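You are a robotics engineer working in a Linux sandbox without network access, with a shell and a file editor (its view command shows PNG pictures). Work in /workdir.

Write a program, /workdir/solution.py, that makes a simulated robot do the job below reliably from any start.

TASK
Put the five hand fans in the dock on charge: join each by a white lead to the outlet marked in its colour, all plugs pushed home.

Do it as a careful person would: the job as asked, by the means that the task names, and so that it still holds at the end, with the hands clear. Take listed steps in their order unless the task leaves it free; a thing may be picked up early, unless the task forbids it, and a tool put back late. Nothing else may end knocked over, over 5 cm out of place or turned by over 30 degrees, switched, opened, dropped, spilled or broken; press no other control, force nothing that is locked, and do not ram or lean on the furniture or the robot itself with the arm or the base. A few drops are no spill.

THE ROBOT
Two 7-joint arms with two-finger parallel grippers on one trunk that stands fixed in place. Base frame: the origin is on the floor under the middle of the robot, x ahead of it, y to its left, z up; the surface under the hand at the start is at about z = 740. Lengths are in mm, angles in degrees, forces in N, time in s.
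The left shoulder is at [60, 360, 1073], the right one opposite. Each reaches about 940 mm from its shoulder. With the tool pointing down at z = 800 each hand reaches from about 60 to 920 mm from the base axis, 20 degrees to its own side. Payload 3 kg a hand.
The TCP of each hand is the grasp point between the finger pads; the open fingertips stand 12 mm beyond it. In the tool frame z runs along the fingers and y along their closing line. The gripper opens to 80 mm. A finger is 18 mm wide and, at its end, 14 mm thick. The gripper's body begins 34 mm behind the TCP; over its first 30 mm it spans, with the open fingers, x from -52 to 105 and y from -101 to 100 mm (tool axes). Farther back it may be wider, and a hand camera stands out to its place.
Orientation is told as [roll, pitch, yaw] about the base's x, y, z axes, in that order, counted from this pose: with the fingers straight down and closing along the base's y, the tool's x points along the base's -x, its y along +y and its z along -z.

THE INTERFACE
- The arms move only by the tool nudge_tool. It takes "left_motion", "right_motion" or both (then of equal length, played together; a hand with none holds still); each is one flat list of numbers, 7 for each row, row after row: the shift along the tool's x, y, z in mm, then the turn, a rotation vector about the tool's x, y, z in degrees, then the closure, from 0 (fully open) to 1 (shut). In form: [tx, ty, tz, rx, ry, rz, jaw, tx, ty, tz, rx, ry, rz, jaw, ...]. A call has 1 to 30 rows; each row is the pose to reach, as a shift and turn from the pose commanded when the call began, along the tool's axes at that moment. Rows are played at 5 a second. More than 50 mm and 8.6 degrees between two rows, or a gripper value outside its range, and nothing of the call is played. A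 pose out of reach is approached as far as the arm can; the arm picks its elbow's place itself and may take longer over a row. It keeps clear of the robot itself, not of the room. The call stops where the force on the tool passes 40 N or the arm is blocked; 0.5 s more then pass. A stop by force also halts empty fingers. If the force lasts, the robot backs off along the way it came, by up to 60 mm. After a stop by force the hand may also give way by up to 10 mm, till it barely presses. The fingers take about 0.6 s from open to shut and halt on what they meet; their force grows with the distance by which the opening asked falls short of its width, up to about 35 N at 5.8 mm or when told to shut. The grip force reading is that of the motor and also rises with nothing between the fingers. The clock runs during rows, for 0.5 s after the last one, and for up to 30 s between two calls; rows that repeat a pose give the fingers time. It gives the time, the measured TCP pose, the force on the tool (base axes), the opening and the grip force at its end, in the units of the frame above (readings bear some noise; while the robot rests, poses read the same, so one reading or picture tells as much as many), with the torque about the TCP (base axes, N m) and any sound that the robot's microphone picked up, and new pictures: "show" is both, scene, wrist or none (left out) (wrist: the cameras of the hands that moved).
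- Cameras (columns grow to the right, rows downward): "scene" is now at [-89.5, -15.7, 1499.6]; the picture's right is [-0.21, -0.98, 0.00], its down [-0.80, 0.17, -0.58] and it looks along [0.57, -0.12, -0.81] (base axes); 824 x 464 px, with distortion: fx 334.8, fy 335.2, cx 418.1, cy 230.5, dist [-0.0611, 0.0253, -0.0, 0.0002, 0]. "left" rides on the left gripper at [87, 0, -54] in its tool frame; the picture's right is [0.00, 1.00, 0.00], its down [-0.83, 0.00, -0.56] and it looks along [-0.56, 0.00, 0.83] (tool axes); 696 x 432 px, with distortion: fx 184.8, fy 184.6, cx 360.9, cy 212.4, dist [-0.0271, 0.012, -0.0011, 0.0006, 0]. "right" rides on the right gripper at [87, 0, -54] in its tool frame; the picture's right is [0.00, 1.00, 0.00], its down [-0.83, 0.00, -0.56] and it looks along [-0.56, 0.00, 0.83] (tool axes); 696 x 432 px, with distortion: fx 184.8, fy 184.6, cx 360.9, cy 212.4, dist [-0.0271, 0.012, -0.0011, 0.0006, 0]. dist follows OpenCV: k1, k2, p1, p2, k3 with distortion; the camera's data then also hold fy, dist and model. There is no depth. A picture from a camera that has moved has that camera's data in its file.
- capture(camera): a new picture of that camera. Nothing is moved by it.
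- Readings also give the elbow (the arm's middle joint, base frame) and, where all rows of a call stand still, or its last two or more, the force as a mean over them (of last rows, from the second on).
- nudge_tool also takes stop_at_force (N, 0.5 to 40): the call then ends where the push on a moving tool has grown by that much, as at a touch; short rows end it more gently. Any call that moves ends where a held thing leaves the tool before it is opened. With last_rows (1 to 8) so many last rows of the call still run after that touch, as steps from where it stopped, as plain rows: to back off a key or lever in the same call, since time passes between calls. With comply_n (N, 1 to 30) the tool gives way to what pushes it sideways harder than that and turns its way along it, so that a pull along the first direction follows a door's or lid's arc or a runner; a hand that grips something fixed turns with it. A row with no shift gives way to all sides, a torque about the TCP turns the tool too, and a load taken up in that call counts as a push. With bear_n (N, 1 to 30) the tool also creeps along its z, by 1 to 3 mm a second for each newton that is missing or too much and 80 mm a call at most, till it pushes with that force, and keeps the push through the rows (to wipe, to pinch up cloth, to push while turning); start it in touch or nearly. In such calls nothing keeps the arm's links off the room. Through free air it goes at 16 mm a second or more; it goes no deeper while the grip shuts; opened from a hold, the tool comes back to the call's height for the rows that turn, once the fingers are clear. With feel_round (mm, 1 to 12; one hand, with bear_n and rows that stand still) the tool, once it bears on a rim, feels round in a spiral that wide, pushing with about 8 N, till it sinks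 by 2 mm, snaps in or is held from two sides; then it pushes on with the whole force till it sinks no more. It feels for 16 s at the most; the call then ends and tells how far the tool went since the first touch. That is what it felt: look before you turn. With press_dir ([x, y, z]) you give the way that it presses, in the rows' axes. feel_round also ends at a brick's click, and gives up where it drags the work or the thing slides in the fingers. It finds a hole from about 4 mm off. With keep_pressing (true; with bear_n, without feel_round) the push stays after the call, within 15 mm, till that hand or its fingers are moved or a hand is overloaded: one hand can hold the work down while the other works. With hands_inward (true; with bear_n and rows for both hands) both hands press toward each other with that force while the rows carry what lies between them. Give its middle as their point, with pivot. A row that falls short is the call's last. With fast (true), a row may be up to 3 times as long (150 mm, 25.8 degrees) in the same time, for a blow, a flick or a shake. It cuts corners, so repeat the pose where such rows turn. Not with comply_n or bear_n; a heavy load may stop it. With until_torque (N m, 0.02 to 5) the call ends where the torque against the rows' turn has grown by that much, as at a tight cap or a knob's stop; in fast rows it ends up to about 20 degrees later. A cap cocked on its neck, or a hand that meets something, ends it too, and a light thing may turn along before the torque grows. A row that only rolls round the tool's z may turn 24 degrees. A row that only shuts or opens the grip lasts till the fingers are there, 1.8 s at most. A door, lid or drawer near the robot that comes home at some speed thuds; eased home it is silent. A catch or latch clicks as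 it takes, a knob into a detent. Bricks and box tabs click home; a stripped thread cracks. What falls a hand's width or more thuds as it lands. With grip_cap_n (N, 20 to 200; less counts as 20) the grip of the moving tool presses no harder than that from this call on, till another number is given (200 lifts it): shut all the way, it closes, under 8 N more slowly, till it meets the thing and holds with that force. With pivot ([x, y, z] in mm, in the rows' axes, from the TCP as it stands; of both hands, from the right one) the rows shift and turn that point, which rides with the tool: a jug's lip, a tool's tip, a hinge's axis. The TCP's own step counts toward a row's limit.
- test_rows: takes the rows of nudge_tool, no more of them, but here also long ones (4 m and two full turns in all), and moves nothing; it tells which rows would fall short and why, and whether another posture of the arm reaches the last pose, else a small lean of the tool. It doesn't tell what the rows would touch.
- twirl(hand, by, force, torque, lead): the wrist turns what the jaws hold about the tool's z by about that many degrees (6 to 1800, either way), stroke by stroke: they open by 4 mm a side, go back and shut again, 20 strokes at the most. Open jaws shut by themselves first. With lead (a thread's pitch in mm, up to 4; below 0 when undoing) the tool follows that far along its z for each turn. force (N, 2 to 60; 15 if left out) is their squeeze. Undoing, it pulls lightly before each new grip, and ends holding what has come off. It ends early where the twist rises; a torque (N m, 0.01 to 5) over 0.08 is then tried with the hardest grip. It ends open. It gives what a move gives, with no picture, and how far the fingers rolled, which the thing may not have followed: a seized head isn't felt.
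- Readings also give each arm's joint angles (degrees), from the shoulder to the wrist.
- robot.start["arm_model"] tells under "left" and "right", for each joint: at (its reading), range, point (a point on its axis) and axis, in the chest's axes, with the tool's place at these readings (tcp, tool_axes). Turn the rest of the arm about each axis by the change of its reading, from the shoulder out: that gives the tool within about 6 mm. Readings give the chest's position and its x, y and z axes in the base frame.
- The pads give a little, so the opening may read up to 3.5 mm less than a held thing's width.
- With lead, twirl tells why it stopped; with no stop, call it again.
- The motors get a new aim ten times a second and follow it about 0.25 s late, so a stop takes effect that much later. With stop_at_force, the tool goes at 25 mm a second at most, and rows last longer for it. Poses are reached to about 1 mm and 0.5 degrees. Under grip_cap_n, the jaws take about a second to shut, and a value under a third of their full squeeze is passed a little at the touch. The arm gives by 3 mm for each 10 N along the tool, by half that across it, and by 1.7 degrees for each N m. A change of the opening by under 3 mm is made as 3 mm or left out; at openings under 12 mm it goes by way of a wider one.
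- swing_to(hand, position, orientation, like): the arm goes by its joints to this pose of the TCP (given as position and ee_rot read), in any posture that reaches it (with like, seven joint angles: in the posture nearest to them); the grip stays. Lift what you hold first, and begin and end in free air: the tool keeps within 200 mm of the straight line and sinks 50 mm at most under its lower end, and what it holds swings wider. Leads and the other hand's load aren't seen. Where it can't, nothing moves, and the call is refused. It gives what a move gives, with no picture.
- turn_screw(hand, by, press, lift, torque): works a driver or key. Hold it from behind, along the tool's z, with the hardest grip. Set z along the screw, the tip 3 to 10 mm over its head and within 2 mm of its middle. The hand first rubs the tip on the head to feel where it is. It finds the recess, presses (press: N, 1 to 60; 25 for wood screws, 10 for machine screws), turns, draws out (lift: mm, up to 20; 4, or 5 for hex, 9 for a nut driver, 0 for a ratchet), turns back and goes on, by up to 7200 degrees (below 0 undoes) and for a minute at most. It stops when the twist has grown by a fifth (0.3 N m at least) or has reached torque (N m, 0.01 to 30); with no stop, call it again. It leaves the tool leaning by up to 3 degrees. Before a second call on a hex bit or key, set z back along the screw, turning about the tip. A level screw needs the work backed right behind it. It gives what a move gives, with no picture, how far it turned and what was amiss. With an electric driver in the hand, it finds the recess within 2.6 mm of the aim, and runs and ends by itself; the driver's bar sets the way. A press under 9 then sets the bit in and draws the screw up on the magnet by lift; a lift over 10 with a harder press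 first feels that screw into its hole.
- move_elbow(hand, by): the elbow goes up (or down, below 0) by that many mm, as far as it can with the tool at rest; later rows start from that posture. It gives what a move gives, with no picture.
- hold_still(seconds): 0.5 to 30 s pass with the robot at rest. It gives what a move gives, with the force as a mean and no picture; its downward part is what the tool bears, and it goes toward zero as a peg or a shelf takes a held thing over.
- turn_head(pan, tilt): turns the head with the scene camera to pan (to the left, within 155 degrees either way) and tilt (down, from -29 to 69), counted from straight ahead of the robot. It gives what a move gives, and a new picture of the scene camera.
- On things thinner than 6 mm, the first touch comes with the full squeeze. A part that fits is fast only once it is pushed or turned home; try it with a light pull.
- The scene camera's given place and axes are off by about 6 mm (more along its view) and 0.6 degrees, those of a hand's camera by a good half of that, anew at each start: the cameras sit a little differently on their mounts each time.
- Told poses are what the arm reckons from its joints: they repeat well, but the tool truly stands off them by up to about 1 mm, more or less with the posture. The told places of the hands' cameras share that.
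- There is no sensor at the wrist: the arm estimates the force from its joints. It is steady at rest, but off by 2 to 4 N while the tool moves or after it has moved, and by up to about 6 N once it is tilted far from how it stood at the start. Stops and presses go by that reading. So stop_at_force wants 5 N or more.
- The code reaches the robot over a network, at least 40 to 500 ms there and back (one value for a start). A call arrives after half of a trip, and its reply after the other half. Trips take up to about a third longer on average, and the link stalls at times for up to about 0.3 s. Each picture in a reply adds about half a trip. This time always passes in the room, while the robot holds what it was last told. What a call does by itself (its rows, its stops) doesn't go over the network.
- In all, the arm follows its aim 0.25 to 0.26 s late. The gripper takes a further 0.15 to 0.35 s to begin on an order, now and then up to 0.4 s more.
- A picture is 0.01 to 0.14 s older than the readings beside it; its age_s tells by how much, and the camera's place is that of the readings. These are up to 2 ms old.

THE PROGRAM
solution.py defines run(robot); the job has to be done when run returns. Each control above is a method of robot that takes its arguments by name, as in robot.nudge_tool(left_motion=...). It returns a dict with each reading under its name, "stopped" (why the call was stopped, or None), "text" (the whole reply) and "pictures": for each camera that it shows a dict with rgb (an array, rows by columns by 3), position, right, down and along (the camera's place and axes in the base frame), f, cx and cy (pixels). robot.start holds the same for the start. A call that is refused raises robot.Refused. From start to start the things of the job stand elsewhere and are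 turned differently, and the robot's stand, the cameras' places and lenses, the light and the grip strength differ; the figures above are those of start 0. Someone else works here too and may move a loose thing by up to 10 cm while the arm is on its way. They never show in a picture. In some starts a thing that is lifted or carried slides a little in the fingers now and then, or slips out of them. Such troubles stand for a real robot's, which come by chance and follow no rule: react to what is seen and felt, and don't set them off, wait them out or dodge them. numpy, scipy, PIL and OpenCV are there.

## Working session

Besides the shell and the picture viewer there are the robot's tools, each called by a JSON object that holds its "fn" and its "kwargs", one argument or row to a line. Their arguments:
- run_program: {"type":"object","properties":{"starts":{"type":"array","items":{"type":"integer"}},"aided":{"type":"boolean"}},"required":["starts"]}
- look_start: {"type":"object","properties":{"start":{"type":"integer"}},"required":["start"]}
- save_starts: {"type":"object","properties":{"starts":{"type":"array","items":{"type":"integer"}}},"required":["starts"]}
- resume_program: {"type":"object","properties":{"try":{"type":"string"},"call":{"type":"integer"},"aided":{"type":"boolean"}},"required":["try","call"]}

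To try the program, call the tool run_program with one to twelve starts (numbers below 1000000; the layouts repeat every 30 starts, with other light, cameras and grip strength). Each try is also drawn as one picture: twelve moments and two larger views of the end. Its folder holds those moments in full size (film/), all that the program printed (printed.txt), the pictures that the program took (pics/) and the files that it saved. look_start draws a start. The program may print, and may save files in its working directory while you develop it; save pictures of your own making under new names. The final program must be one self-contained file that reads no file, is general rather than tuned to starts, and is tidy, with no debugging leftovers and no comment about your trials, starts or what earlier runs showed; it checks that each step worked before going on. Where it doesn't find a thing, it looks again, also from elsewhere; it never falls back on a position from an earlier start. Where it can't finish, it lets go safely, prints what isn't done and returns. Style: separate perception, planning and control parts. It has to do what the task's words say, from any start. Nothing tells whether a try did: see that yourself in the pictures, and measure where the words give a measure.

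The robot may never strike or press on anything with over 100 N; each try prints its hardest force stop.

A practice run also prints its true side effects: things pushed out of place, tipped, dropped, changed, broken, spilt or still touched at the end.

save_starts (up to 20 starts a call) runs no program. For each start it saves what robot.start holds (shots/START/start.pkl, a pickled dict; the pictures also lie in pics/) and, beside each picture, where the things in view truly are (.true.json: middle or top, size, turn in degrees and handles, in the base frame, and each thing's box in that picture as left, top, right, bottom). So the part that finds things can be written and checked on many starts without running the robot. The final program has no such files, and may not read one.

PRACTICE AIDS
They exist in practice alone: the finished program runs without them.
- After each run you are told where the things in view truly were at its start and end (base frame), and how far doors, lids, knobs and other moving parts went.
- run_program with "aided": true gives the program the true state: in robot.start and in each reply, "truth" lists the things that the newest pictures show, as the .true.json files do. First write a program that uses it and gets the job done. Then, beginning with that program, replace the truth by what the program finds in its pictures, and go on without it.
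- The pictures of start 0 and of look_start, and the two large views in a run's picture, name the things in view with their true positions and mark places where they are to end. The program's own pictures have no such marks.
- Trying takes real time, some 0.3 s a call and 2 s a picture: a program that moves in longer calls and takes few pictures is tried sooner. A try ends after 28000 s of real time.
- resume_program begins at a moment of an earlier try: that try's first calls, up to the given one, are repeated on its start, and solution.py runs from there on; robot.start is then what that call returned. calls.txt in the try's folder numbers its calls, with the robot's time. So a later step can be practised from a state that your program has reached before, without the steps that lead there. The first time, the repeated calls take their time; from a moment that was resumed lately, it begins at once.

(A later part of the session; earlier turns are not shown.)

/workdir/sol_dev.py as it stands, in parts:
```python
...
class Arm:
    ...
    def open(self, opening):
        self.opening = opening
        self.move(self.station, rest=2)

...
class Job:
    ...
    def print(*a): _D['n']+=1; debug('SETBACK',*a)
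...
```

View /workdir/v/m.png

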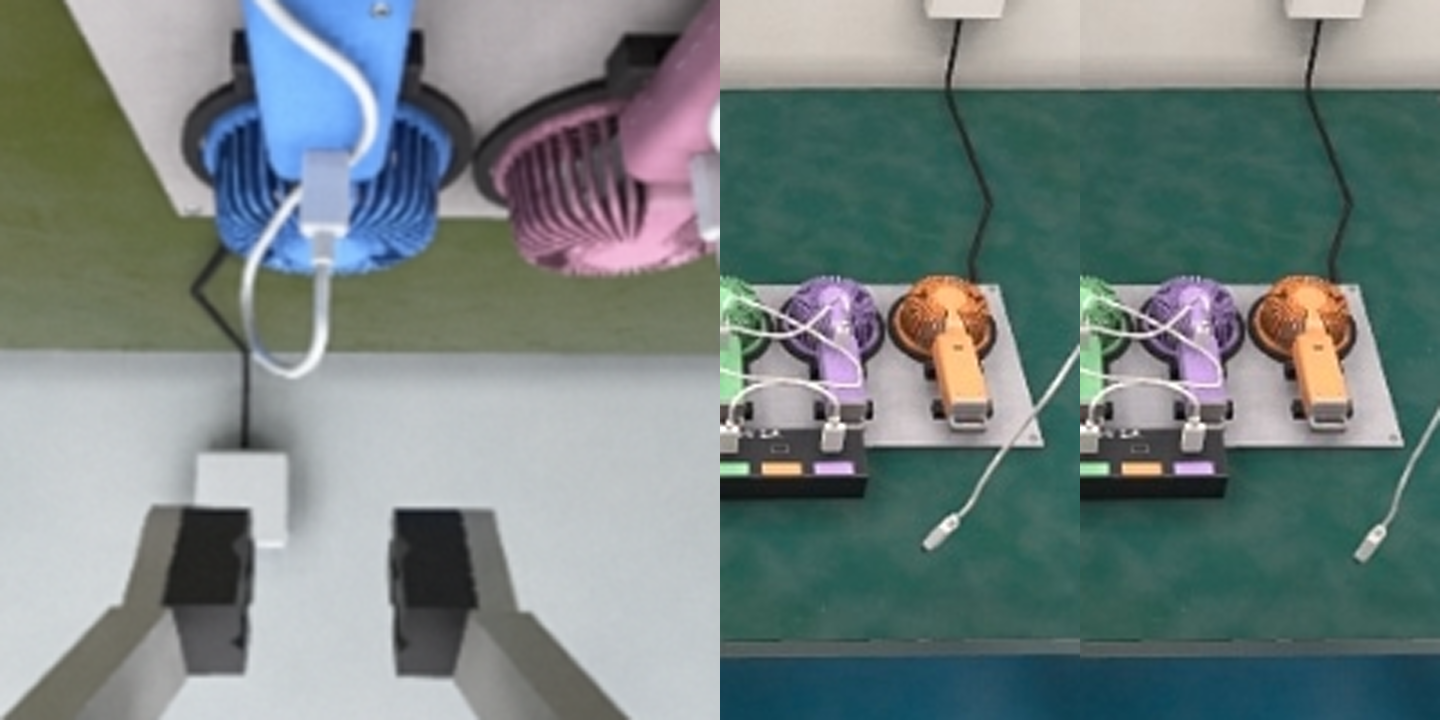

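```bash
cd /workdir; grep -l "pop" runs/0[345]*/log.txt | tr '\n' ' '; echo; ls runs | tail -70 | tr '\n' ' '; echo; grep -h "short by\|out of reach" runs/05[0-5]*/log.txt | sed 's/^\[[0-9]*\] *//' | cut -c1-170 | sed 's/[0-9]\+/N/g' | sort | uniq -c | sort -rn | head; grep -h "short by" runs/05[0-5]*/log.txt | head -30
```

```text
runs/031_start0/log.txt runs/031_start15/log.txt runs/037_start15/log.txt runs/047_start26/log.txt runs/055_start30/log.txt 
031_start2 031_start5 031_start6 031_start8 031_start9 032_start0 032_start15 032_start8 032_start9 033_start8 034_start8 035_start0 035_start13 035_start15 035_start21 035_start22 035_start23 035_start26 035_start29 036_start1 037_start0 037_start13 037_start15 037_start8 038_start13 039_start1 040_start13 040_start8 041_start10 041_start11 041_start14 041_start16 041_start17 041_start19 042_start16 042_start17 043_start13 043_start16 044_start14 044_start16 045_start16 045_start17 045_start20 045_start8 046_start21 046_start22 046_start23 046_start24 046_start25 047_start26 047_start27 047_start28 047_start29 048_start26 049_start26 050_start26 051_start26 052_start0 052_start13 052_start15 052_start21 052_start26 053_start0 053_start18 053_start27 054_start15 054_start26 055_start30 055_start56 055_start57 
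     30 ! left hand out of reach, approached as far as the arm can: row N (row N: the arm is stretched; short by N.N mm and N.N degrees)
     13 ! right hand out of reach, approached as far as the arm can: row N (row N: the arm is stretched; short by N.N mm and N.N degrees)
     10 ! right hand out of reach, approached as far as the arm can: row N (row N: joint N at its end (N is at the shoulder); short by N.N mm and N.N degrees)
     10 ! left hand out of reach, approached as far as the arm can: row N (row N: the arm would meet the robot's body; short by N.N mm and N.N degrees)
      5 ! right hand out of reach, approached as far as the arm can: row N (row N: the arm would meet the other arm; short by N.N mm and N.N degrees)
      4 ! left hand out of reach, approached as far as the arm can: row N (row N: joint N, N at its end (N is at the shoulder); short by N.N mm and N.N degrees
      4 ! left hand out of reach, approached as far as the arm can: row N (row N: joint N at its end (N is at the shoulder); short by N.N mm and N.N degrees)
      3 stopped out of reach [ N.N -N.N -N.N]
      2 ! left hand out of reach, approached as far as the arm can: row N (row N: joint N, N at its end (N is at the shoulder); short by N.N mm and N.N degrees)
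      1 stopped out of reach [-N.N -N.N -N.N]
[519]    ! right hand out of reach, approached as far as the arm can: row 3 (row 3: joint 4 at its end (1 is at the shoulder); short by 10.0 mm and 0.0 degrees)
[608]    ! right hand out of reach, approached as far as the arm can: row 6 (row 6: the arm would meet the other arm; short by 20.0 mm and 0.0 degrees)
[697]    ! right hand out of reach, approached as far as the arm can: row 2 (row 2: the arm would meet the other arm; short by 14.0 mm and 0.0 degrees)
[698]    ! right hand out of reach, approached as far as the arm can: row 1 (row 1: the arm would meet the other arm; short by 16.0 mm and 6.0 degrees)
[699]    ! right hand out of reach, approached as far as the arm can: row 1 (row 1: the arm would meet the other arm; short by 35.0 mm and 0.0 degrees)
[700]    ! right hand out of reach, approached as far as the arm can: row 1 (row 1: the arm would meet the other arm; short by 35.0 mm and 7.0 degrees)
[1341]    ! left hand out of reach, approached as far as the arm can: row 4 (row 4: joint 3, 7 at its end (1 is at the shoulder); short by 8.0 mm and 0.0 degrees)
[1470]    ! left hand out of reach, approached as far as the arm can: row 3 (row 3: the arm would meet the robot's body; short by 7.0 mm and 0.0 degrees)
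[1471]    ! left hand out of reach, approached as far as the arm can: row 1 (row 1: the arm would meet the robot's body; short by 36.0 mm and 0.0 degrees)
[1472]    ! left hand out of reach, approached as far as the arm can: row 1 (row 1: the arm would meet the robot's body; short by 36.0 mm and 3.0 degrees)
[1473]    ! left hand out of reach, approached as far as the arm can: row 1 (row 1: the arm would meet the robot's body; short by 35.0 mm and 0.0 degrees)
[1474]    ! left hand out of reach, approached as far as the arm can: row 1 (row 1: the arm would meet the robot's body; short by 37.0 mm and 2.0 degrees)
[1475]    ! left hand out of reach, approached as far as the arm can: row 1 (row 1: the arm would meet the robot's body; short by 36.0 mm and 1.0 degrees)
[1475]    ! left hand out of reach, approached as far as the arm can: row 1 (row 1: the arm would meet the robot's body; short by 37.0 mm and 3.0 degrees)
[16]    ! left hand out of reach, approached as far as the arm can: row 17 (row 17: the arm is stretched; short by 20.0 mm and 1.0 degrees)
[304]    ! left hand out of reach, approached as far as the arm can: row 3 (row 3: the arm is stretched; short by 6.0 mm and 0.0 degrees)
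[377]    ! left hand out of reach, approached as far as the arm can: row 6 (row 6: the arm is stretched; short by 29.0 mm and 5.0 degrees)
[568]    ! right hand out of reach, approached as far as the arm can: row 4 (row 4: the arm is stretched; short by 16.0 mm and 0.0 degrees)
[739]    ! left hand out of reach, approached as far as the arm can: row 3 (row 3: the arm is stretched; short by 6.0 mm and 0.0 degrees)
[819]    ! left hand out of reach, approached as far as the arm can: row 3 (row 3: the arm is stretched; short by 6.0 mm and 0.0 degrees)
[875]    ! left hand out of reach, approached as far as the arm can: row 3 (row 3: the arm is stretched; short by 6.0 mm and 0.0 degrees)
[1034]    ! right hand out of reach, approached as far as the arm can: row 7 (row 7: the arm is stretched; short by 39.0 mm and 5.0 degrees)
[1088]    ! left hand out of reach, approached as far as the arm can: row 3 (row 3: the arm is stretched; short by 7.0 mm and 0.0 degrees)
[1100]    ! left hand out of reach, approached as far as the arm can: row 3 (row 3: the arm is stretched; short by 9.0 mm and 2.0 degrees)
[1114]    ! left hand out of reach, approached as far as the arm can: row 3 (row 3: the arm is stretched; short by 10.0 mm and 3.0 degrees)
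[1130]    ! left hand out of reach, approached as far as the arm can: row 6 (row 6: the arm is stretched; short by 13.0 mm and 2.0 degrees)
[1158]    ! left hand out of reach, approached as far as the arm can: row 3 (row 3: the arm is stretched; short by 10.0 mm and 3.0 degrees)
[1171]    ! left hand out of reach, approached as far as the arm can: row 3 (row 3: the arm is stretched; short by 10.0 mm and 3.0 degrees)
[1203]    ! right hand out of reach, approached as far as the arm can: row 4 (row 4: the arm is stretched; short by 16.0 mm and 0.0 degrees)
[1310]    ! right hand out of reach, approached as far as the arm can: row 5 (row 5: the arm is stretched; short by 3.0 mm and 1.0 degrees)
```

```bash
cd /workdir; cat src/e_table.py src/e_trail.py
```

```text
# ============================================================================
# Perception: the leads on the table
# ============================================================================

STEPS = np.array([(3, 0), (3, 1), (2, 1), (2, 2), (1, 2), (1, 3)])
STEPS = np.vstack([STEPS @ np.linalg.matrix_power([[0, 1], [-1, 0]], k) for k in range(4)])
STEP_ANGLES = np.degrees(np.arctan2(STEPS[:, 1], STEPS[:, 0]))


def oriented(profile, angle, radius):
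    """A filter kernel from a profile(along, across), in cells."""
    x, y = np.mgrid[-radius:radius + 1, -radius:radius + 1]
    c, s, _ = direction(angle)
    return profile(c * x + s * y, c * y - s * x).astype(np.float32)


def cord_profile(along, across):
    kernel = (1 - (across / 1.3) ** 2) * np.exp(-0.5 * (across / 1.3) ** 2 - 0.5 * (along / 2.0) ** 2)
    return np.where(kernel > 0, kernel / kernel[kernel > 0].sum(), -kernel / kernel[kernel < 0].sum())


def plug_profile(along, across):
    body = (abs(along) < 6.5) & (abs(across) < 2.3)
    flanks = (abs(along) < 9) & (abs(across) > 5.5) & (abs(across) < 7.5)
    beyond = (abs(along) > 11.5) & (abs(along) < 14) & (abs(across) > 1.5) & (abs(across) < 5)
    return body / body.sum() - 0.35 * flanks / flanks.sum() - 0.35 * beyond / beyond.sum()


class Survey:
    """What some pictures from above show on the table: white cells, the run of cords, and the plugs."""
    CELL = 2.0
    WELL_SEEN = 450.0       # the cost (distance times slant) up to which a view is trusted to show every plug
    XS, YS = np.arange(-280.0, 300.0, CELL), np.arange(-640.0, 640.0, CELL)

    def __init__(self, views, dock, boxes=DOCK_BOXES):
        self.dock, self.boxes, self.pictures = dock, boxes, views
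        self.views = [view.without([dock.frame.apply(box_corners(*box)) for box in boxes]) for view in views]
        grid = plane_grid(dock.frame, self.XS, self.YS, CORD_RADIUS + 1 - HUB_HEIGHT)
        self.cost = np.full(grid.shape[:2], np.inf)
        self.white = np.zeros(grid.shape[:2], np.float32)
        self.colour = np.zeros(grid.shape, np.float32)
        self.ridge = np.zeros((len(STEPS) // 2,) + grid.shape[:2], np.float32)
        seeds = []
        for view in self.views:
            seeds += self._add(view, grid)
        self.known = np.isfinite(self.cost)
        self.plugs = self._identify(seeds)

    def _add(self, view, grid):
        ray = view.camera.p - grid
        slant = np.linalg.norm(ray, axis=2) / ray[..., 2]
        valid = view.sees(grid) & (slant < 2.2)
        level = np.where(valid, view.sample(grid, view.whiteness), 9).astype(np.float32)
        ground = cv2.morphologyEx(level, cv2.MORPH_OPEN, np.ones((21, 21), np.uint8))
        white = np.clip((level - ground - 0.25) / 0.5, 0, 1) * valid
        inside = cv2.distanceTransform(valid.astype(np.uint8), cv2.DIST_L2, 3)
        cost = np.where(valid, slant ** 2 * ray[..., 2] + 60 * np.maximum(5 - inside, 0), np.inf)
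        better = cost < self.cost
        self.cost[better], self.white[better] = cost[better], white[better]
        self.colour[better] = view.sample(grid)[better]
        for k, ridge in enumerate(self.ridge):
            ridge[better] = cv2.filter2D(white, -1, oriented(cord_profile, STEP_ANGLES[k], 5))[better]
        angles = np.arange(0, 180, 15)
        match = np.array([cv2.filter2D(white, -1, oriented(plug_profile, a, 15)) for a in angles])
        top = match.max(0)
        cells = np.argwhere((top > 0.62) & (top == ndimage.maximum_filter(top, 9)))
        return [(cost[i, j], i, j, angles[np.argmax(match[:, i, j])]) for i, j in cells]

    def _identify(self, seeds):
        found, tried = [], []
        for cost, i, j, angle in sorted(seeds):
            place = self.place((i, j))
            settled = any(p.score > 0.6 and np.linalg.norm(p.spine(7)[1:-1] - place, axis=1).min() < 11 for p in found)
            poor = cost > min(1.6 * self.cost[i, j], self.WELL_SEEN + 150)
            if settled or poor or any(np.linalg.norm(place - t) < 3 for t in tried):
                continue
            tried.append(place)
            plug = identify_plug(self.views, place, self.dock.yaw + angle, self.dock.table)
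            if plug and plug.score > 0.38:
                found.append(plug)
        plugs = []
        for plug in sorted(found, key=lambda p: -p.score):
            if all(np.linalg.norm(plug.spine(7)[2:-2, None] - p.spine(7)[1:-1], axis=2).min() > 7 for p in plugs):
                plugs.append(plug)
        return plugs

    def place(self, cells):
        cells = np.asarray(cells)
        return self.dock.frame.apply(np.stack([self.XS[cells[..., 0]], self.YS[cells[..., 1]],
                                               np.full(cells.shape[:-1], CORD_RADIUS - HUB_HEIGHT)], -1))

    def cell(self, points):
        local = self.dock.frame.local(points)
        return tuple(np.clip(np.rint((local[..., k] - axis[0]) / self.CELL), 0, len(axis) - 1).astype(int)
                     for k, axis in enumerate((self.XS, self.YS)))

    def shows_well(self, point):
        return self.cost[self.cell(point)] < self.WELL_SEEN

    def front_edge(self):
        """The table's near edge, as x in the dock's frame: the first marked change of colour toward the robot."""
        shades = np.log(self.colour + 20)
        bare = self.known & (self.white < 0.1)
        rows = [i for i, x in enumerate(self.XS) if x < -90 and bare[i].sum() > 60]
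        profile = np.array([np.median(shades[i][bare[i]], axis=0) for i in rows])
        change = np.linalg.norm(profile[4:] - profile[:-4], axis=1)
        marked = (change > 0.35 * change.max()) & (change == ndimage.maximum_filter(change, 9))
        return self.XS[rows[2 + np.flatnonzero(marked)[-1]]]

    @cached_property
    def _network(self):
        """A graph of (cell, heading) in which steps along a cord are cheap and bends and gaps are dear."""
        passable = cv2.dilate((self.white > 0.4).astype(np.uint8), np.ones((5, 5), np.uint8))
        passable[:4] = passable[-4:] = passable[:, :4] = passable[:, -4:] = 0
        cells = np.argwhere(passable)
        number = np.full(passable.shape, -1)
        number[tuple(cells.T)] = np.arange(len(cells))
        sources, targets, costs, n = [], [], [], len(STEPS)
        for k, step in enumerate(STEPS):
            start = np.flatnonzero(number[tuple((cells + step).T)] >= 0)
            trail = [tuple((cells[start] + np.rint(step * share).astype(int)).T) for share in (0.5, 1.0)]
            lack = np.mean([1 - np.clip(self.ridge[k % (n // 2)][t] / 0.6, 0, 1) for t in trail], axis=0)
            gap = np.mean([1 - self.white[t] for t in trail], axis=0)
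            cost = np.linalg.norm(step) * self.CELL * (0.1 + lack ** 2 + 4 * gap ** 2)
            for bend in range(-2, 3):
                sources.append(start * n + (k + bend) % n)
                targets.append(number[trail[1]] * n + k)
                costs.append(cost + 0.8 * bend ** 2 + 0.5 * (abs(bend) > 1))
        graph = sparse.csr_matrix((np.concatenate(costs), (np.concatenate(sources), np.concatenate(targets))),
                                  shape=(len(cells) * n,) * 2)
        return cells, graph

    def _nodes(self, plug, sign):
        cells, _ = self._network
        near = np.flatnonzero(np.linalg.norm((self.place(cells) - plug.tail)[:, :2], axis=1) < 3.5)
        ways = np.flatnonzero(abs(wrap(STEP_ANGLES + self.dock.yaw - heading(sign * plug.axis))) < 25)
        return (near[:, None] * len(STEPS) + ways).ravel()

    def trace(self, plug, others):
        """For each other plug, (doubt, points) of the best run of cord from this plug to it."""
        cells, graph = self._network
        sources = self._nodes(plug, -1)
        runs = [(np.inf, None)] * len(others)
        if len(sources):
            cost, before, _ = dijkstra(graph, indices=sources, min_only=True, return_predecessors=True, limit=400)
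            for k, other in enumerate(others):
                ends = self._nodes(other, 1)
                if len(ends) and np.isfinite(cost[ends].min()):
                    path = [ends[np.argmin(cost[ends])]]
                    while before[path[-1]] >= 0:
                        path.append(before[path[-1]])
                    points = self.place(cells[np.array(path[::-1]) // len(STEPS)])
                    length = np.linalg.norm(np.diff(points, axis=0), axis=1).sum()
                    runs[k] = (cost[path[0]] - 0.1 * length + 0.5 * abs(length - CORD_LENGTH), points)
        return runs


def plug_at(view, plug):
    """A plug as one close picture shows it where it was seen before, or None if it isn't there."""
    seen = best_of(refit([view], Plug(plug.shape, plug.pose.shifted(shift * plug.axis)), (4, 3, 2, 1.5))
                   for shift in (0, -3, 3))
    if seen.score > 0.5 and apart(seen, plug) < 6:
        return seen
    return plug if rate_filling([view], Plug(plug.shape, plug.pose, 1.0)).score > 0.55 else None


def plug_near(view, plug, dock):
    """A plug that may have slid and swung a little since it was laid down flat, or None."""
    found = [refit([view], Plug(plug.shape, plug.pose.shifted(shift * plug.axis)), (4, 3, 2, 1.5))
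             for shift in (0, -4, 4, -8, 8)]
    if best_of(found).score < 0.7:
        found += [other for other in Survey([view], dock).plugs if other.shape is plug.shape and apart(other, plug) < 35]
    return best_of(found) if best_of(found).score > 0.35 else None


@dataclass(eq=False)
class Lead:
    """A lead's plugs, as far as they lie on the table, and the run of its cord where it could be followed."""
    small: Plug = None
    large: Plug = None
    cord: np.ndarray = None
    doubt: float = 0.0
    socket: np.ndarray = None       # where its small plug is home, once it is
    lane: float = 0.0               # from then on, the y in the dock's frame over which its cord can be lifted

    def plug(self, shape):
        return self.small if shape is SMALL else self.large

    @property
    def plugs(self):
        return [plug for plug in (self.small, self.large) if plug]

    @property
    def middle(self):
        if self.cord is not None:
            return self.cord.mean(0)
        return np.mean([plug.tail - 60 * plug.axis for plug in self.plugs], axis=0)


def apart(a, b, limit=np.inf):
    """How unlike two plugs lie."""
    if not (a and b):
        return limit
    return min(np.linalg.norm(a.pose.p - b.pose.p) + 0.2 * abs(wrap(heading(a.axis) - heading(b.axis))), limit)


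def unlike(a, b):
    return apart(a.small, b.small, 100) + apart(a.large, b.large, 100)


def pair_plugs(survey, earlier):
    """Group the plugs into leads: by the run of the cords, by lying side by side, and by the earlier grouping.

    Plugs that were seen earlier and lie where this survey shows little are kept."""
    plugs = survey.plugs + [old for lead in earlier for old in lead.plugs if not survey.shows_well(old.pose.p)
                            and all(np.linalg.norm(old.pose.p - p.pose.p) > 16 for p in survey.plugs)]
    smalls, larges = ([p for p in plugs if p.shape is shape] for shape in (SMALL, LARGE))
    starts = [Lead(small) for small in smalls] + [Lead(socket=old.socket) for old in earlier if old.socket is not None]
    runs = [survey.trace(small, larges) for small in smalls]
    cost = np.full((len(starts) + len(larges),) * 2, 60.0)
    cost[len(starts):, len(larges):] = 0
    for (i, start), (j, large) in itertools.product(enumerate(starts), enumerate(larges)):
        if start.small:
            beside = start.small.pose.local(large.pose.p)
            hints = [0.3 * unlike(Lead(start.small, large), old) for old in earlier]
            hints.append(5 + 2 * np.hypot(beside[0], abs(beside[1]) - 38)
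                         + 60 * np.linalg.norm(start.small.axis - large.axis))
            cost[i, j] = 0.7 * min(runs[i][j][0], 130) + min(60, *hints) + 40 * (1.5 - start.small.score - large.score)
            if min(start.small.score, large.score) > 0.6 and apart(start.small, large) < CORD_LENGTH:
                cost[i, j] = min(cost[i, j], 105 + 0.08 * cost[i, j])
        else:
            seen = tether_evidence(survey, large, start.socket) if large in survey.plugs else 0.4
            debug("  tether", survey.dock.frame.local(large.pose.p)[:2].round(), seen) if seen and large in survey.plugs else 0  #DBG
            cost[i, j] = (15 + 100 * max(0.75 - large.score, 0) + 170 * max(0.62 - seen, 0)
                          + 200 * (np.linalg.norm(large.tail - start.socket) > CORD_LENGTH + 40))
            for old in earlier:
                mine = old.socket is start.socket
                cost[i, j] += 0.15 * apart(large, old.large, 200) if mine else 35 * (apart(large, old.large) < 10)
    leads = []
    for i, j in zip(*linear_sum_assignment(cost)):
        lead = starts[i] if i < len(starts) else Lead()
        lead.large, lead.doubt = larges[j] if j < len(larges) else None, cost[i, j]
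        if lead.small and lead.large and runs[i][j][0] < 100:
            lead.cord = runs[i][j][1]
        if lead.socket is not None or sum(plug.score for plug in lead.plugs) > 0.58:
            leads.append(lead)
    return leads


# ============================================================================
# Perception: a cord in space
# ============================================================================

CORD_STEP = 5.0
HIGHEST_ARCH = 125.0        # over the hub
BENDS = np.array([(0, 0, 0)] + [size * direction(a) for size, count in ((0.14, 6), (0.34, 9))
                                for a in np.arange(count) * 360 / count])[:, :2]


def inside_boxes(points, boxes, margin=0.0):
    low, high = np.array(boxes, float).transpose(1, 0, 2)
    return ((points[..., None, :] > low - margin) & (points[..., None, :] < high + margin)).all(-1).any(-1)


def cord_evidence(views, points, ways):
    """How clearly the pictures show a white cord through these points along these ways, from 0 to 1."""
    total, weights = np.zeros(len(points)), np.full(len(points), 0.25)
    for view in views:
        pixels = view.project(points)
        along = view.project(points + ways) - pixels
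        distance = np.linalg.norm(points - view.camera.p, axis=1)
        across = along[:, ::-1] * (1, -1) / (np.linalg.norm(along, axis=1)[:, None] + 1e-9)
        across *= (1.6 + CORD_RADIUS * view.focal[0] / np.maximum(view.camera.local(points)[:, 2], 40))[:, None]
        grid = (pixels + across * vec(0, -1, 1, -0.45, 0.45)[:, None, None]).astype(np.float32)
        middle, left, right, *flanks = cv2.remap(view.whiteness, grid, None, cv2.INTER_LINEAR)
        lighter = np.clip((middle - np.maximum(left, right)) / 0.3, 0, 1)
        borders = [np.clip(np.maximum(abs(flank - beside), middle - beside) / 0.2, 0, 1)
                   for flank, beside in zip(flanks, (left, right))]
        pale = np.clip((middle - view.white_level + 1.05) / 0.35, 0, 1)
        weight = cv2.remap(view.clear, grid[:1], None, cv2.INTER_NEAREST)[0] * np.minimum(220 / distance, 1) ** 3
        total += weight * pale * (0.2 + 0.35 * lighter + 0.45 * borders[0] * borders[1])
        weights += weight
    return total / weights


def follow_cord(views, dock, start, way, length, goal=None):
    """The run of the cord that leaves this point this way, by a beam search through all the pictures.

    With a goal, it has to end there. Returns its points and the evidence for each."""
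    points, ways, merit, trail = start[None], way[None], np.zeros(1), []
    for left in np.arange(length - CORD_STEP, -1, -CORD_STEP):
        side = np.cross(ways, np.where(abs(ways[:, 2:]) < 0.8, UP, UP[::-1]))
        side /= np.linalg.norm(side, axis=1)[:, None]
        ways = (ways[:, None] + BENDS @ np.stack([side, np.cross(ways, side)], 1)).reshape(-1, 3)
        ways /= np.linalg.norm(ways, axis=1)[:, None]
        parents, bends = np.divmod(np.arange(len(ways)), len(BENDS))
        points = points[parents] + CORD_STEP * ways
        local, evidence = dock.frame.local(points), cord_evidence(views, points, ways)
        solid = inside_boxes(local, DOCK_BOXES[:2], -2) | (local[:, 2] < 0.5 - HUB_HEIGHT) & (local[:, 0] > dock.edge)
        merit = merit[parents] + evidence - 1.5 * (BENDS[bends] ** 2).sum(1) - solid - (local[:, 2] > HIGHEST_ARCH)
        if goal is not None:
            merit -= 0.1 * np.maximum(np.linalg.norm(points - goal, axis=1) - 0.97 * left - 12, 0)
        order = np.argsort(-merit)[:3000]
        cells = np.rint(np.hstack([points[order] / 1.5, ways[order] / 0.3])).astype(np.int64) @ 1009 ** np.arange(6)
        keep = order[np.sort(np.unique(cells, return_index=True)[1])[:450]]
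        points, ways, merit = points[keep], ways[keep], merit[keep]
        trail.append((parents[keep], points, evidence[keep]))
    index, run = 0, []
    for parents, points, evidence in reversed(trail):
        run.append((*points[index], evidence[index]))
        index = parents[index]
    run = np.array(run[::-1])
    return run[:, :3], run[:, 3]


def first_crossing(survey, plug, other):
    """Where the cords from two plugs first cross: (point, the one's way there, the other's), or None."""
    cords = [follow_cord(survey.pictures, survey.dock, one.tail, -one.axis, 150)[0] * (1, 1, 0) for one in (plug, other)]
    meetings = np.argwhere(np.linalg.norm(cords[0][:, None] - cords[1], axis=2) < 6)
    if not len(meetings):
        return None
    ends = [cord[k] for cord, k in zip(cords, meetings[0])]
    ways = [unit(end - (cord[k - 4] if k > 3 else one.tail * (1, 1, 0)))
            for cord, k, end, one in zip(cords, meetings[0], ends, (plug, other))]
    slant = np.cross(*ways)[2]
    if abs(slant) < 0.25:
        return None
    point = ends[0] + ways[0] * np.cross(ends[1] - ends[0], ways[1])[2] / slant
    return point + (survey.dock.table + 2 * CORD_RADIUS) * UP, *ways


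def cord_height(views, point, way):
    """The height of a level cord near this point, from how it shifts sideways between these pictures."""
    across, offsets, found = np.cross(UP, way), np.arange(-9, 9.01, 0.1), []
    grid = point + offsets[:, None, None] * across + np.arange(-4, 5)[:, None] * way
    for view in [view for view in views if view.sees(grid).all()] or views:
        profile = -ndimage.gaussian_filter1d(view.sample(grid, view.whiteness).mean(1), 16, order=2)
        ray = point - view.camera.p
        found.append((ray @ across / -ray[2], offsets[np.argmax(profile - (abs(offsets) > 4.5))]))
    return point[2] + np.polyfit(*np.transpose(found), 1)[0]


def lies_under(views, point, way, other_way):
    """Whether the cord that passes a crossing this way lies lower, to both sides of it, than the other one."""
    span = 8 / abs(np.cross(way, other_way)[2])
    own, other = (np.mean([cord_height(views, point + side * span * along, along) for side in (1, -1)])
                  for along in (way, other_way))
    debug("heights", own - point[2] + 4, other - point[2] + 4)  #DBG
    return own < other - 0.5


def follow_tether(survey, plug, socket):
    return follow_cord(survey.pictures, survey.dock, plug.tail, -plug.axis, CORD_LENGTH - 25, socket + 55 * UP)


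def tether_evidence(survey, plug, socket):
    """How clearly a cord runs from this plug on the table to the plug that stands in this socket, from 0 to 1."""
    if np.linalg.norm(plug.tail - socket - 55 * UP) > CORD_LENGTH - 15:
        return 0.0
    _, evidence = follow_tether(survey, plug, socket)
    return (evidence.mean() + evidence[:40].mean()) / 2


def find_lane(survey, plug, socket):
    """The y, in the dock's frame, toward which a plugged cord can be lifted without catching under a fan's loop:
    the side on which it passes the loops if it lies low there, else that of its free plug."""
    cord, evidence = follow_tether(survey, plug, socket)
    cord, row = survey.dock.frame.local(cord), survey.dock.frame.local(socket)[1]
    k = np.argmax(cord[:, 0] > 12)
    debug("  lane", cord[k], evidence[:k + 1].mean())  #DBG
    if k and cord[k, 2] < 15 and evidence[:k + 1].mean() > 0.5:
        return row + 1.5 * (cord[k, 1] - row)
    return cord[0, 1]
```

```bash
cd /workdir; for r in 031_start0 031_start15 037_start15 047_start26; do echo == $r; grep -B4 -A3 "pop" runs/$r/log.txt | cut -c1-150; done; cat ed.py; cat ov.py
```

```text
== 031_start0
[1484] haul 10.0 1.98 [ 412.1 -358.1  816.7] 73.81 [ 443.9 -465.4  743.4] 60.0
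[1494] down -1.56 [ 1.2 -0.3  1.4]
[1495] grip 1.6
[1502] after 262
[1506]    ! heard: pop
[1506] joints right [-10.   2.  -4. 158.   1.  20. -76.]
[1520] survey 31 [263, 264, 265, 266, 267, 268] 3 plugs; s[601. 259. 747.] h61 r90 p-0 s0.54 FALSE / s[ 339. -439.  744.] h-177 r0 p-0 s0.41 e[ 1.1 -1
[1520]   leads *[-179,-379 -120,-111 d87c]
== 031_start15
[1615] cord [[30.0, 165.0, -27.0], [50.0, 173.0, -9.0], [59.0, 198.0, 3.0], [71.0, 224.0, 13.0], [87.0, 248.0, 20.0]] 0.71
[1615] haul 30.0 13.12 [568.8 258.9 764.2] 81.22 [395.7  74.  744. ] -0.0
[1625] down 1.4 [-0.2 -1.5  4.8]
[1627] grip 2.1
[1646]    ! heard: pop
[1651] after 335
[1654] joints right [ 43.  26.   5. 121.  -4.  33.  12.]
[1666] survey 31 [336, 337, 338, 339, 340] 3 plugs; s[538. -90. 744.] h97 r0 p-0 s0.46 e[0.6 1.1 0.2] tilt90 / s[492. 226. 743.] h-104 r86 p5 s0.45 e[
--
[1666] SETBACK Trying again: the large plug isn't in sight.
[1678] joints right [ 18.  25.  -6. 107.  10.  82.   8.]
[1688] survey 32 [341, 342, 343, 344, 345] 1 plugs; 
[1688]   leads *[- - d60] [- -117,-104 d60]
[1707]    ! heard: pop
[1709] cord [[119.0, -11.0, 31.0], [146.0, -15.0, 19.0], [171.0, -24.0, 5.0], [196.0, -34.0, -8.0], [222.0, -32.0, -20.0], [236.0, -7.0, -25.0], [226.
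[1709] SETBACK Trying again: the large plug isn't in sight.
[1715] joints right [56. 32. -8. 99. -5. 43. 54.]
== 037_start15
[2479] cord [[-45.0, 39.0, 27.0], [-25.0, 35.0, 49.0], [-21.0, 21.0, 75.0], [-17.0, -1.0, 93.0], [-14.0, -27.0, 106.0], [-7.0, -53.0, 115.0], [15.0, -
[2479] haul 10.0 0.55 [479.9 128.  807.2] -2.68 [395.8 -31.  744.2] -75.0
[2488] down -3.51 [-0.1  0.2  1.4]
[2491] grip 2.5
[2500]    ! heard: pop
[2504] after 380
[2529] survey 42 [381, 382, 383, 384, 385, 386] 3 plugs; s[504. -74. 752.] h-175 r83 p1 s0.66 FALSE / s[ 366. -100.  749.] h177 r35 p-5 s0.58 e[-1.2 -
[2529]   tether [-45.   9.] 0.65
== 047_start26
[998] spread large 0.0 [3.4 0.  0. ] [90.  0.  0.] [319.5 265.1 743.9] [ 319.4 -119.9  744.6]
[1009] close 125 l[304. 125. 748.] h-176 r0 p-14 s0.85 e[-1.2  0.9 -0.3] tilt75
[1014] down -0.35 [-0.7 -0.9  1.6]
[1015] grip 16.2
[1025]    ! heard: pop
[1054] survey 16 [126, 127, 128, 129, 130] 5 plugs; l[ 317. -116.  748.] h-83 r1 p-21 s0.84 e[-0.7  1.6  0.8] tilt71 / s[370. 229. 747.] h162 r13 p-4 
[1054]   leads [0,-203 -36,-217 d14c] *[-48,210 -101,-155 d38c] [-49,189 - d60]
[1054] leaning False 0.0 -0.04 0.53
--
[1623] cord [[-109.0, 123.0, -24.0], [-87.0, 143.0, -25.0], [-62.0, 157.0, -17.0], [-49.0, 160.0, 8.0], [-38.0, 147.0, 32.0]] 0.79
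[1623] haul 75.0 12.04 [362.6 201.6 766.4] 2.22 [326.7 249.6 744.2] -30.0
[1641] down -3.43 [ 0.3 -1.8 -2.8]
[1645] grip 3.2
[1654]    ! heard: pop
[1662] after 202
[1666]    ! heard: thud
[1681] survey 28 [203, 204, 205, 206, 207, 208] 4 plugs; s[392. 174. 752.] h44 r83 p8 s0.73 FALSE / l[426. 185. 745.] h-173 r0 p-0 s0.44 e[-0.6  0.4  
def sub(f,a,b,n=1):
    f='/workdir/src/'+f+'.py'; s=open(f).read(); assert s.count(a)>=1,(f,a[:60]); open(f,'w').write(s.replace(a,b) if n==0 else s.replace(a,b,n))
def between(f,a,b,new):
    f='/workdir/src/'+f+'.py'; s=open(f).read(); i=s.index(a); j=s.index(b,i) if b else len(s); open(f,'w').write(s[:i]+new+s[j:])
# overview: python3 ov.py RUN [t0 t1]
import sys,re,glob
r=glob.glob(f'runs/{sys.argv[1]}')[0]; t0,t1=(map(float,sys.argv[2:4]) if len(sys.argv)>3 else (0,1e9)); out=[]; n=0
for l in open(r+'/log.txt'):
    m=re.match(r'\[(\d+)\] +(.*)',l)
    if not m or not t0<=int(m[1])<=t1: continue
    s=m[2]; w=s.split()
    if w[0]=='push': n+=1; continue
    if 'heard: snap' in s: out.append(f'SNAP({n+1})'); n=-1
    elif w[0]=='FAN': out.append(f'\n{m[1]} FAN{w[1]}')
    elif w[0]=='SETBACK': out.append(f'\n  {m[1]} !'+s[8:].replace('Trying again: ','').replace('the ',''))
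    elif w[0] in('carry','scrape'): out.append(w[0]+w[1][0])
    elif w[0]=='layout': out.append(f'{m[1]}:spread'+w[2][0])
    elif w[0] in('haul','unfold','final','sweep'): out.append(f'{m[1]}:'+w[0])
    elif w[0]=='heights': out.append(s)
    elif 'PINNED' in s: out.append(f'{m[1]}:PINNED')
    elif 'at 40 N' in s: out.append(f'{m[1]}:40N')
    elif 'left the tool' in s: out.append(f'{m[1]}:SLIP')
    elif 'heard' in s: out.append(f'{m[1]}:'+re.search(r'heard: (\w+)',s)[1])
print(*out)
```

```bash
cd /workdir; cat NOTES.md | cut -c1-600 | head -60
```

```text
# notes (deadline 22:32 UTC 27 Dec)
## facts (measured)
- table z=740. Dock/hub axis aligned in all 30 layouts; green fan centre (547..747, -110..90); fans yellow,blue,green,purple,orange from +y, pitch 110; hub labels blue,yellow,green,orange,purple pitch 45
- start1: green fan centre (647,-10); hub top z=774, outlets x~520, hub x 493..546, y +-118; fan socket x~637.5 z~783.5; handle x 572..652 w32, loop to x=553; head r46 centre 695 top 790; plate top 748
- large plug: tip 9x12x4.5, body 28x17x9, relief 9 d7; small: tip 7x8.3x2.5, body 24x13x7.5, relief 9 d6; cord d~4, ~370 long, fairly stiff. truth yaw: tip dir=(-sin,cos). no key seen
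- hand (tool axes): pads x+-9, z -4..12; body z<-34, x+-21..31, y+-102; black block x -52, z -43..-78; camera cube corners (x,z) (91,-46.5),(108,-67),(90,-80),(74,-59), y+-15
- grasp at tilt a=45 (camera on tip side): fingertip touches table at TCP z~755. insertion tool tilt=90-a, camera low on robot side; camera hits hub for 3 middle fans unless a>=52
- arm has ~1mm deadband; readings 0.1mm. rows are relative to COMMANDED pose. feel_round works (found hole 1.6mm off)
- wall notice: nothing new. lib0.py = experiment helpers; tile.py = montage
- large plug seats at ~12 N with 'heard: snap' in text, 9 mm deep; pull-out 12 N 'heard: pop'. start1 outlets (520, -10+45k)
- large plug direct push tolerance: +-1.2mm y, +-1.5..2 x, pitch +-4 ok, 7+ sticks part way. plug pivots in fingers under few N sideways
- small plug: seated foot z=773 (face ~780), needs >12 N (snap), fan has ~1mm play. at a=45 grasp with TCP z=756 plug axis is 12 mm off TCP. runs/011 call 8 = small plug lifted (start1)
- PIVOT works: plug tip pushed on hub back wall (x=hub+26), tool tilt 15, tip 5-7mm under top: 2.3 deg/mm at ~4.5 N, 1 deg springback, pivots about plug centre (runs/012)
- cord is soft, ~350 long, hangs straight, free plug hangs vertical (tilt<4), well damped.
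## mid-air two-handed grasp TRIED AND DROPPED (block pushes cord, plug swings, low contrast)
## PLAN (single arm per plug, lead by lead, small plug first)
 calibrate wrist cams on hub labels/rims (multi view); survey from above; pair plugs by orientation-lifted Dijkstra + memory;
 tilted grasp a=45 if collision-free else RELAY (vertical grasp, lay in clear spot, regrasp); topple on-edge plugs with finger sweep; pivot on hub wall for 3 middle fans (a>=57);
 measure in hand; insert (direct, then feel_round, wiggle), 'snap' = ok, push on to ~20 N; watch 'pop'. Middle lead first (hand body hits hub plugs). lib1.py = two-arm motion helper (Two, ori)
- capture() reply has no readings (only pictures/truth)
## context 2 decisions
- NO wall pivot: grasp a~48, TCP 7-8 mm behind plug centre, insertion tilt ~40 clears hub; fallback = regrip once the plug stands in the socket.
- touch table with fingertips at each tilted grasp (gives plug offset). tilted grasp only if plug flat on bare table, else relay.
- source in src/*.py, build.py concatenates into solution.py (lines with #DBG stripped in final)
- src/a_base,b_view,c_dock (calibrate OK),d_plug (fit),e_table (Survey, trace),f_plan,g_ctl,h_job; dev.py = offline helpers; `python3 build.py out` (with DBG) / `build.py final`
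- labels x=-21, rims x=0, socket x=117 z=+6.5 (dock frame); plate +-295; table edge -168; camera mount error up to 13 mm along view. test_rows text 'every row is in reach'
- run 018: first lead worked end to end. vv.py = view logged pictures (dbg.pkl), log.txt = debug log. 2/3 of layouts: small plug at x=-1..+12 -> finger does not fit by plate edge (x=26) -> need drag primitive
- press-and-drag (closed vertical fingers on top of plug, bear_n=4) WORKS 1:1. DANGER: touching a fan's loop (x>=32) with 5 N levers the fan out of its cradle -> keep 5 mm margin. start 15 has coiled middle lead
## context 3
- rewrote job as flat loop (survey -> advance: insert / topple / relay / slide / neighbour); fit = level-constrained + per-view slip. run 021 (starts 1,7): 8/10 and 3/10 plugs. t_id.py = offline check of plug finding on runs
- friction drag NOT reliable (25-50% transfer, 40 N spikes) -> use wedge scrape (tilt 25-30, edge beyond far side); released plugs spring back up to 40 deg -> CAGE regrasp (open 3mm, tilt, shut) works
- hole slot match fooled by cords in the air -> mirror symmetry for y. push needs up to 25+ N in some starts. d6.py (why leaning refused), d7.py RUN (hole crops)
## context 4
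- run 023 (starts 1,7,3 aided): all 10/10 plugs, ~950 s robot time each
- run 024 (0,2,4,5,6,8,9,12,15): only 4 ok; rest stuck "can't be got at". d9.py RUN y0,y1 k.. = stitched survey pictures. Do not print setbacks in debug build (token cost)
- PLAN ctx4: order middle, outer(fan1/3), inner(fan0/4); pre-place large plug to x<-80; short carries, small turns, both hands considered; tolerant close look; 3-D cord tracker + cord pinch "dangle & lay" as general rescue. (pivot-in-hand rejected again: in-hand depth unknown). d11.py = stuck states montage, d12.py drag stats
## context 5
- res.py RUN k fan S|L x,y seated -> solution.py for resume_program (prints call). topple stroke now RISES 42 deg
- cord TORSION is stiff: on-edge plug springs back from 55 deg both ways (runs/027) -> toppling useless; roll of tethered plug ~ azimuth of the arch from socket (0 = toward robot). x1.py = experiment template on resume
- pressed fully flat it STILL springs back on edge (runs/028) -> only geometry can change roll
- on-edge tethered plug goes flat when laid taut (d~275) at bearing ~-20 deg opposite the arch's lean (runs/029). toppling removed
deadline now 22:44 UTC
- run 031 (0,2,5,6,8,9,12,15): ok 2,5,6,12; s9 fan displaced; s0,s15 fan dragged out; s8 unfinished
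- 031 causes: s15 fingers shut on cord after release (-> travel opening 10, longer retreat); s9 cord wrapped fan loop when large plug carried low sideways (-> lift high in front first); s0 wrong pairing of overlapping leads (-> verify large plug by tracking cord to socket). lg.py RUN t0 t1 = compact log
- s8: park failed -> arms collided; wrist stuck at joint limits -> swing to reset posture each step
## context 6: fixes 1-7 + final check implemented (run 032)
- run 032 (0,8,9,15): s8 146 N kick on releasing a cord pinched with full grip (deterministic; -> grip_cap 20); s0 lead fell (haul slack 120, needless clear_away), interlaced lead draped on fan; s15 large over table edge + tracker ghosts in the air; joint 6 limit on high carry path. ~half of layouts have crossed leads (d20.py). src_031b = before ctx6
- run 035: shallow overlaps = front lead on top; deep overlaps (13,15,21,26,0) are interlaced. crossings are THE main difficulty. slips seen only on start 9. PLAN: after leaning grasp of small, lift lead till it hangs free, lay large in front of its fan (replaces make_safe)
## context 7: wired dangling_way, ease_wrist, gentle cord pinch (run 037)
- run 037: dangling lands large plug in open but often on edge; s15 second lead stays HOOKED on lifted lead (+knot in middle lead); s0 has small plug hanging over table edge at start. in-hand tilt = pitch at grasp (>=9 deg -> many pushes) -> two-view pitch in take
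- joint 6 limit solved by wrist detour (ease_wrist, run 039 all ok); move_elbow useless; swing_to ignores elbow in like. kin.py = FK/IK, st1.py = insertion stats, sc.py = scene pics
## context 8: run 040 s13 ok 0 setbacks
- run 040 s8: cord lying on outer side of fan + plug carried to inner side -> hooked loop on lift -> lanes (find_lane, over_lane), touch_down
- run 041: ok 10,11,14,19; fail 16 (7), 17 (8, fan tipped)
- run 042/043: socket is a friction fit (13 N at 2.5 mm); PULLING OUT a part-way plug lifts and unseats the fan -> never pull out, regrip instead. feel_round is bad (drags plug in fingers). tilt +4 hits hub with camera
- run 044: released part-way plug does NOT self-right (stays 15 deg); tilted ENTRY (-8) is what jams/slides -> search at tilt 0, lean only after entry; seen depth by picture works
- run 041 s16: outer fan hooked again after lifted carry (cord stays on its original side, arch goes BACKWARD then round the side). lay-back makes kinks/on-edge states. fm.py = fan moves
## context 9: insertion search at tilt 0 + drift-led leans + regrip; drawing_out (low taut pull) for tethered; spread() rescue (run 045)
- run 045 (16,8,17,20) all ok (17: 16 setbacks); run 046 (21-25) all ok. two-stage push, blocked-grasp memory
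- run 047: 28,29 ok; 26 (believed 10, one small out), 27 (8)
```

```bash
cd /workdir; cat > st4.py <<'E'
import re,glob,sys,numpy as np
rows=[]
for r in sorted(glob.glob('runs/0[45]*_start*'))+sorted(glob.glob('runs/0[6-9]*_start*')):
    if int(r[5:8])<int(sys.argv[1]): continue
    try: L=open(r+'/log.txt').read().split('\n')
    except: continue
    h=None; cur=None; fan=None
    for l in L:
        m=re.match(r'\[(\d+)\] +(.*)',l)
        if not m: continue
        s=m[2]; w=s.split()
        if w[0]=='FAN': fan=int(w[1]); cur=None
        if w[0] in('close','caged') and len(w)>2 and w[2][0] in 'sl':
            mm=re.search(r' h(-?\d+)',s); h=(w[2][0],int(mm[1]))
        if w[0]=='transfer' and h and h[0]=='s':
            cur=dict(run=r[5:],fan=fan,yaw=(h[1]+360)%360-180,way=int(w[1]),roll=None,carry=0,ease=0,sb=0); rows.append(cur)
        elif cur:
            if w[0]=='ease': cur['ease']+=1
            if w[0]=='leaning' and cur['roll'] is None:
                w=[x for x in w if x!='PINNED']; cur['roll']=float(w[2]); cur['ok']=w[1]=='True'
            if w[0] in('carry','haul','scrape'): cur['carry']+=1
            if w[0]=='SETBACK': cur['sb']+=1
rows=[r for r in rows if r['roll'] is not None]
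print(len(rows))
for lo,hi in((0,15),(15,40),(40,70),(70,100),(100,181)):
    R=[r for r in rows if lo<=abs(r['yaw'])<hi]
    if R: print(lo,hi,len(R),'edge',np.mean([r['roll']>20 for r in R]).round(2),'direct',np.mean([r['ok'] for r in R]).round(2),'moves',np.mean([r['carry'] for r in R]).round(2),'sb',np.mean([r['sb'] for r in R]).round(2),'ease',np.mean([r['ease'] for r in R]).round(2))
for f in range(5):
    R=[r for r in rows if r['fan']==f]
    print('fan',f,len(R),'edge',np.mean([r['roll']>20 for r in R]).round(2),'direct',np.mean([r['ok'] for r in R]).round(2),'moves',np.mean([r['carry'] for r in R]).round(2),'sb',np.mean([r['sb'] for r in R]).round(2))
print(np.bincount([r['carry'] for r in rows]),np.bincount([r['way'] for r in rows]))
E
python3 st4.py 45
```

```text
106
15 40 5 edge 0.2 direct 0.0 moves 3.0 sb 0.4 ease 0.0
40 70 22 edge 0.45 direct 0.14 moves 1.64 sb 0.41 ease 0.41
70 100 54 edge 0.65 direct 0.11 moves 1.52 sb 0.3 ease 0.17
100 181 25 edge 0.64 direct 0.04 moves 2.08 sb 0.44 ease 0.24
fan 0 23 edge 0.57 direct 0.09 moves 2.09 sb 0.26
fan 1 23 edge 0.78 direct 0.0 moves 2.17 sb 0.74
fan 2 21 edge 0.48 direct 0.05 moves 1.67 sb 0.43
fan 3 22 edge 0.82 direct 0.0 moves 1.41 sb 0.09
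fan 4 17 edge 0.18 direct 0.41 moves 1.24 sb 0.24
[ 9 61 22  3  4  2  1  0  2  0  0  1  1] [102   4]
```

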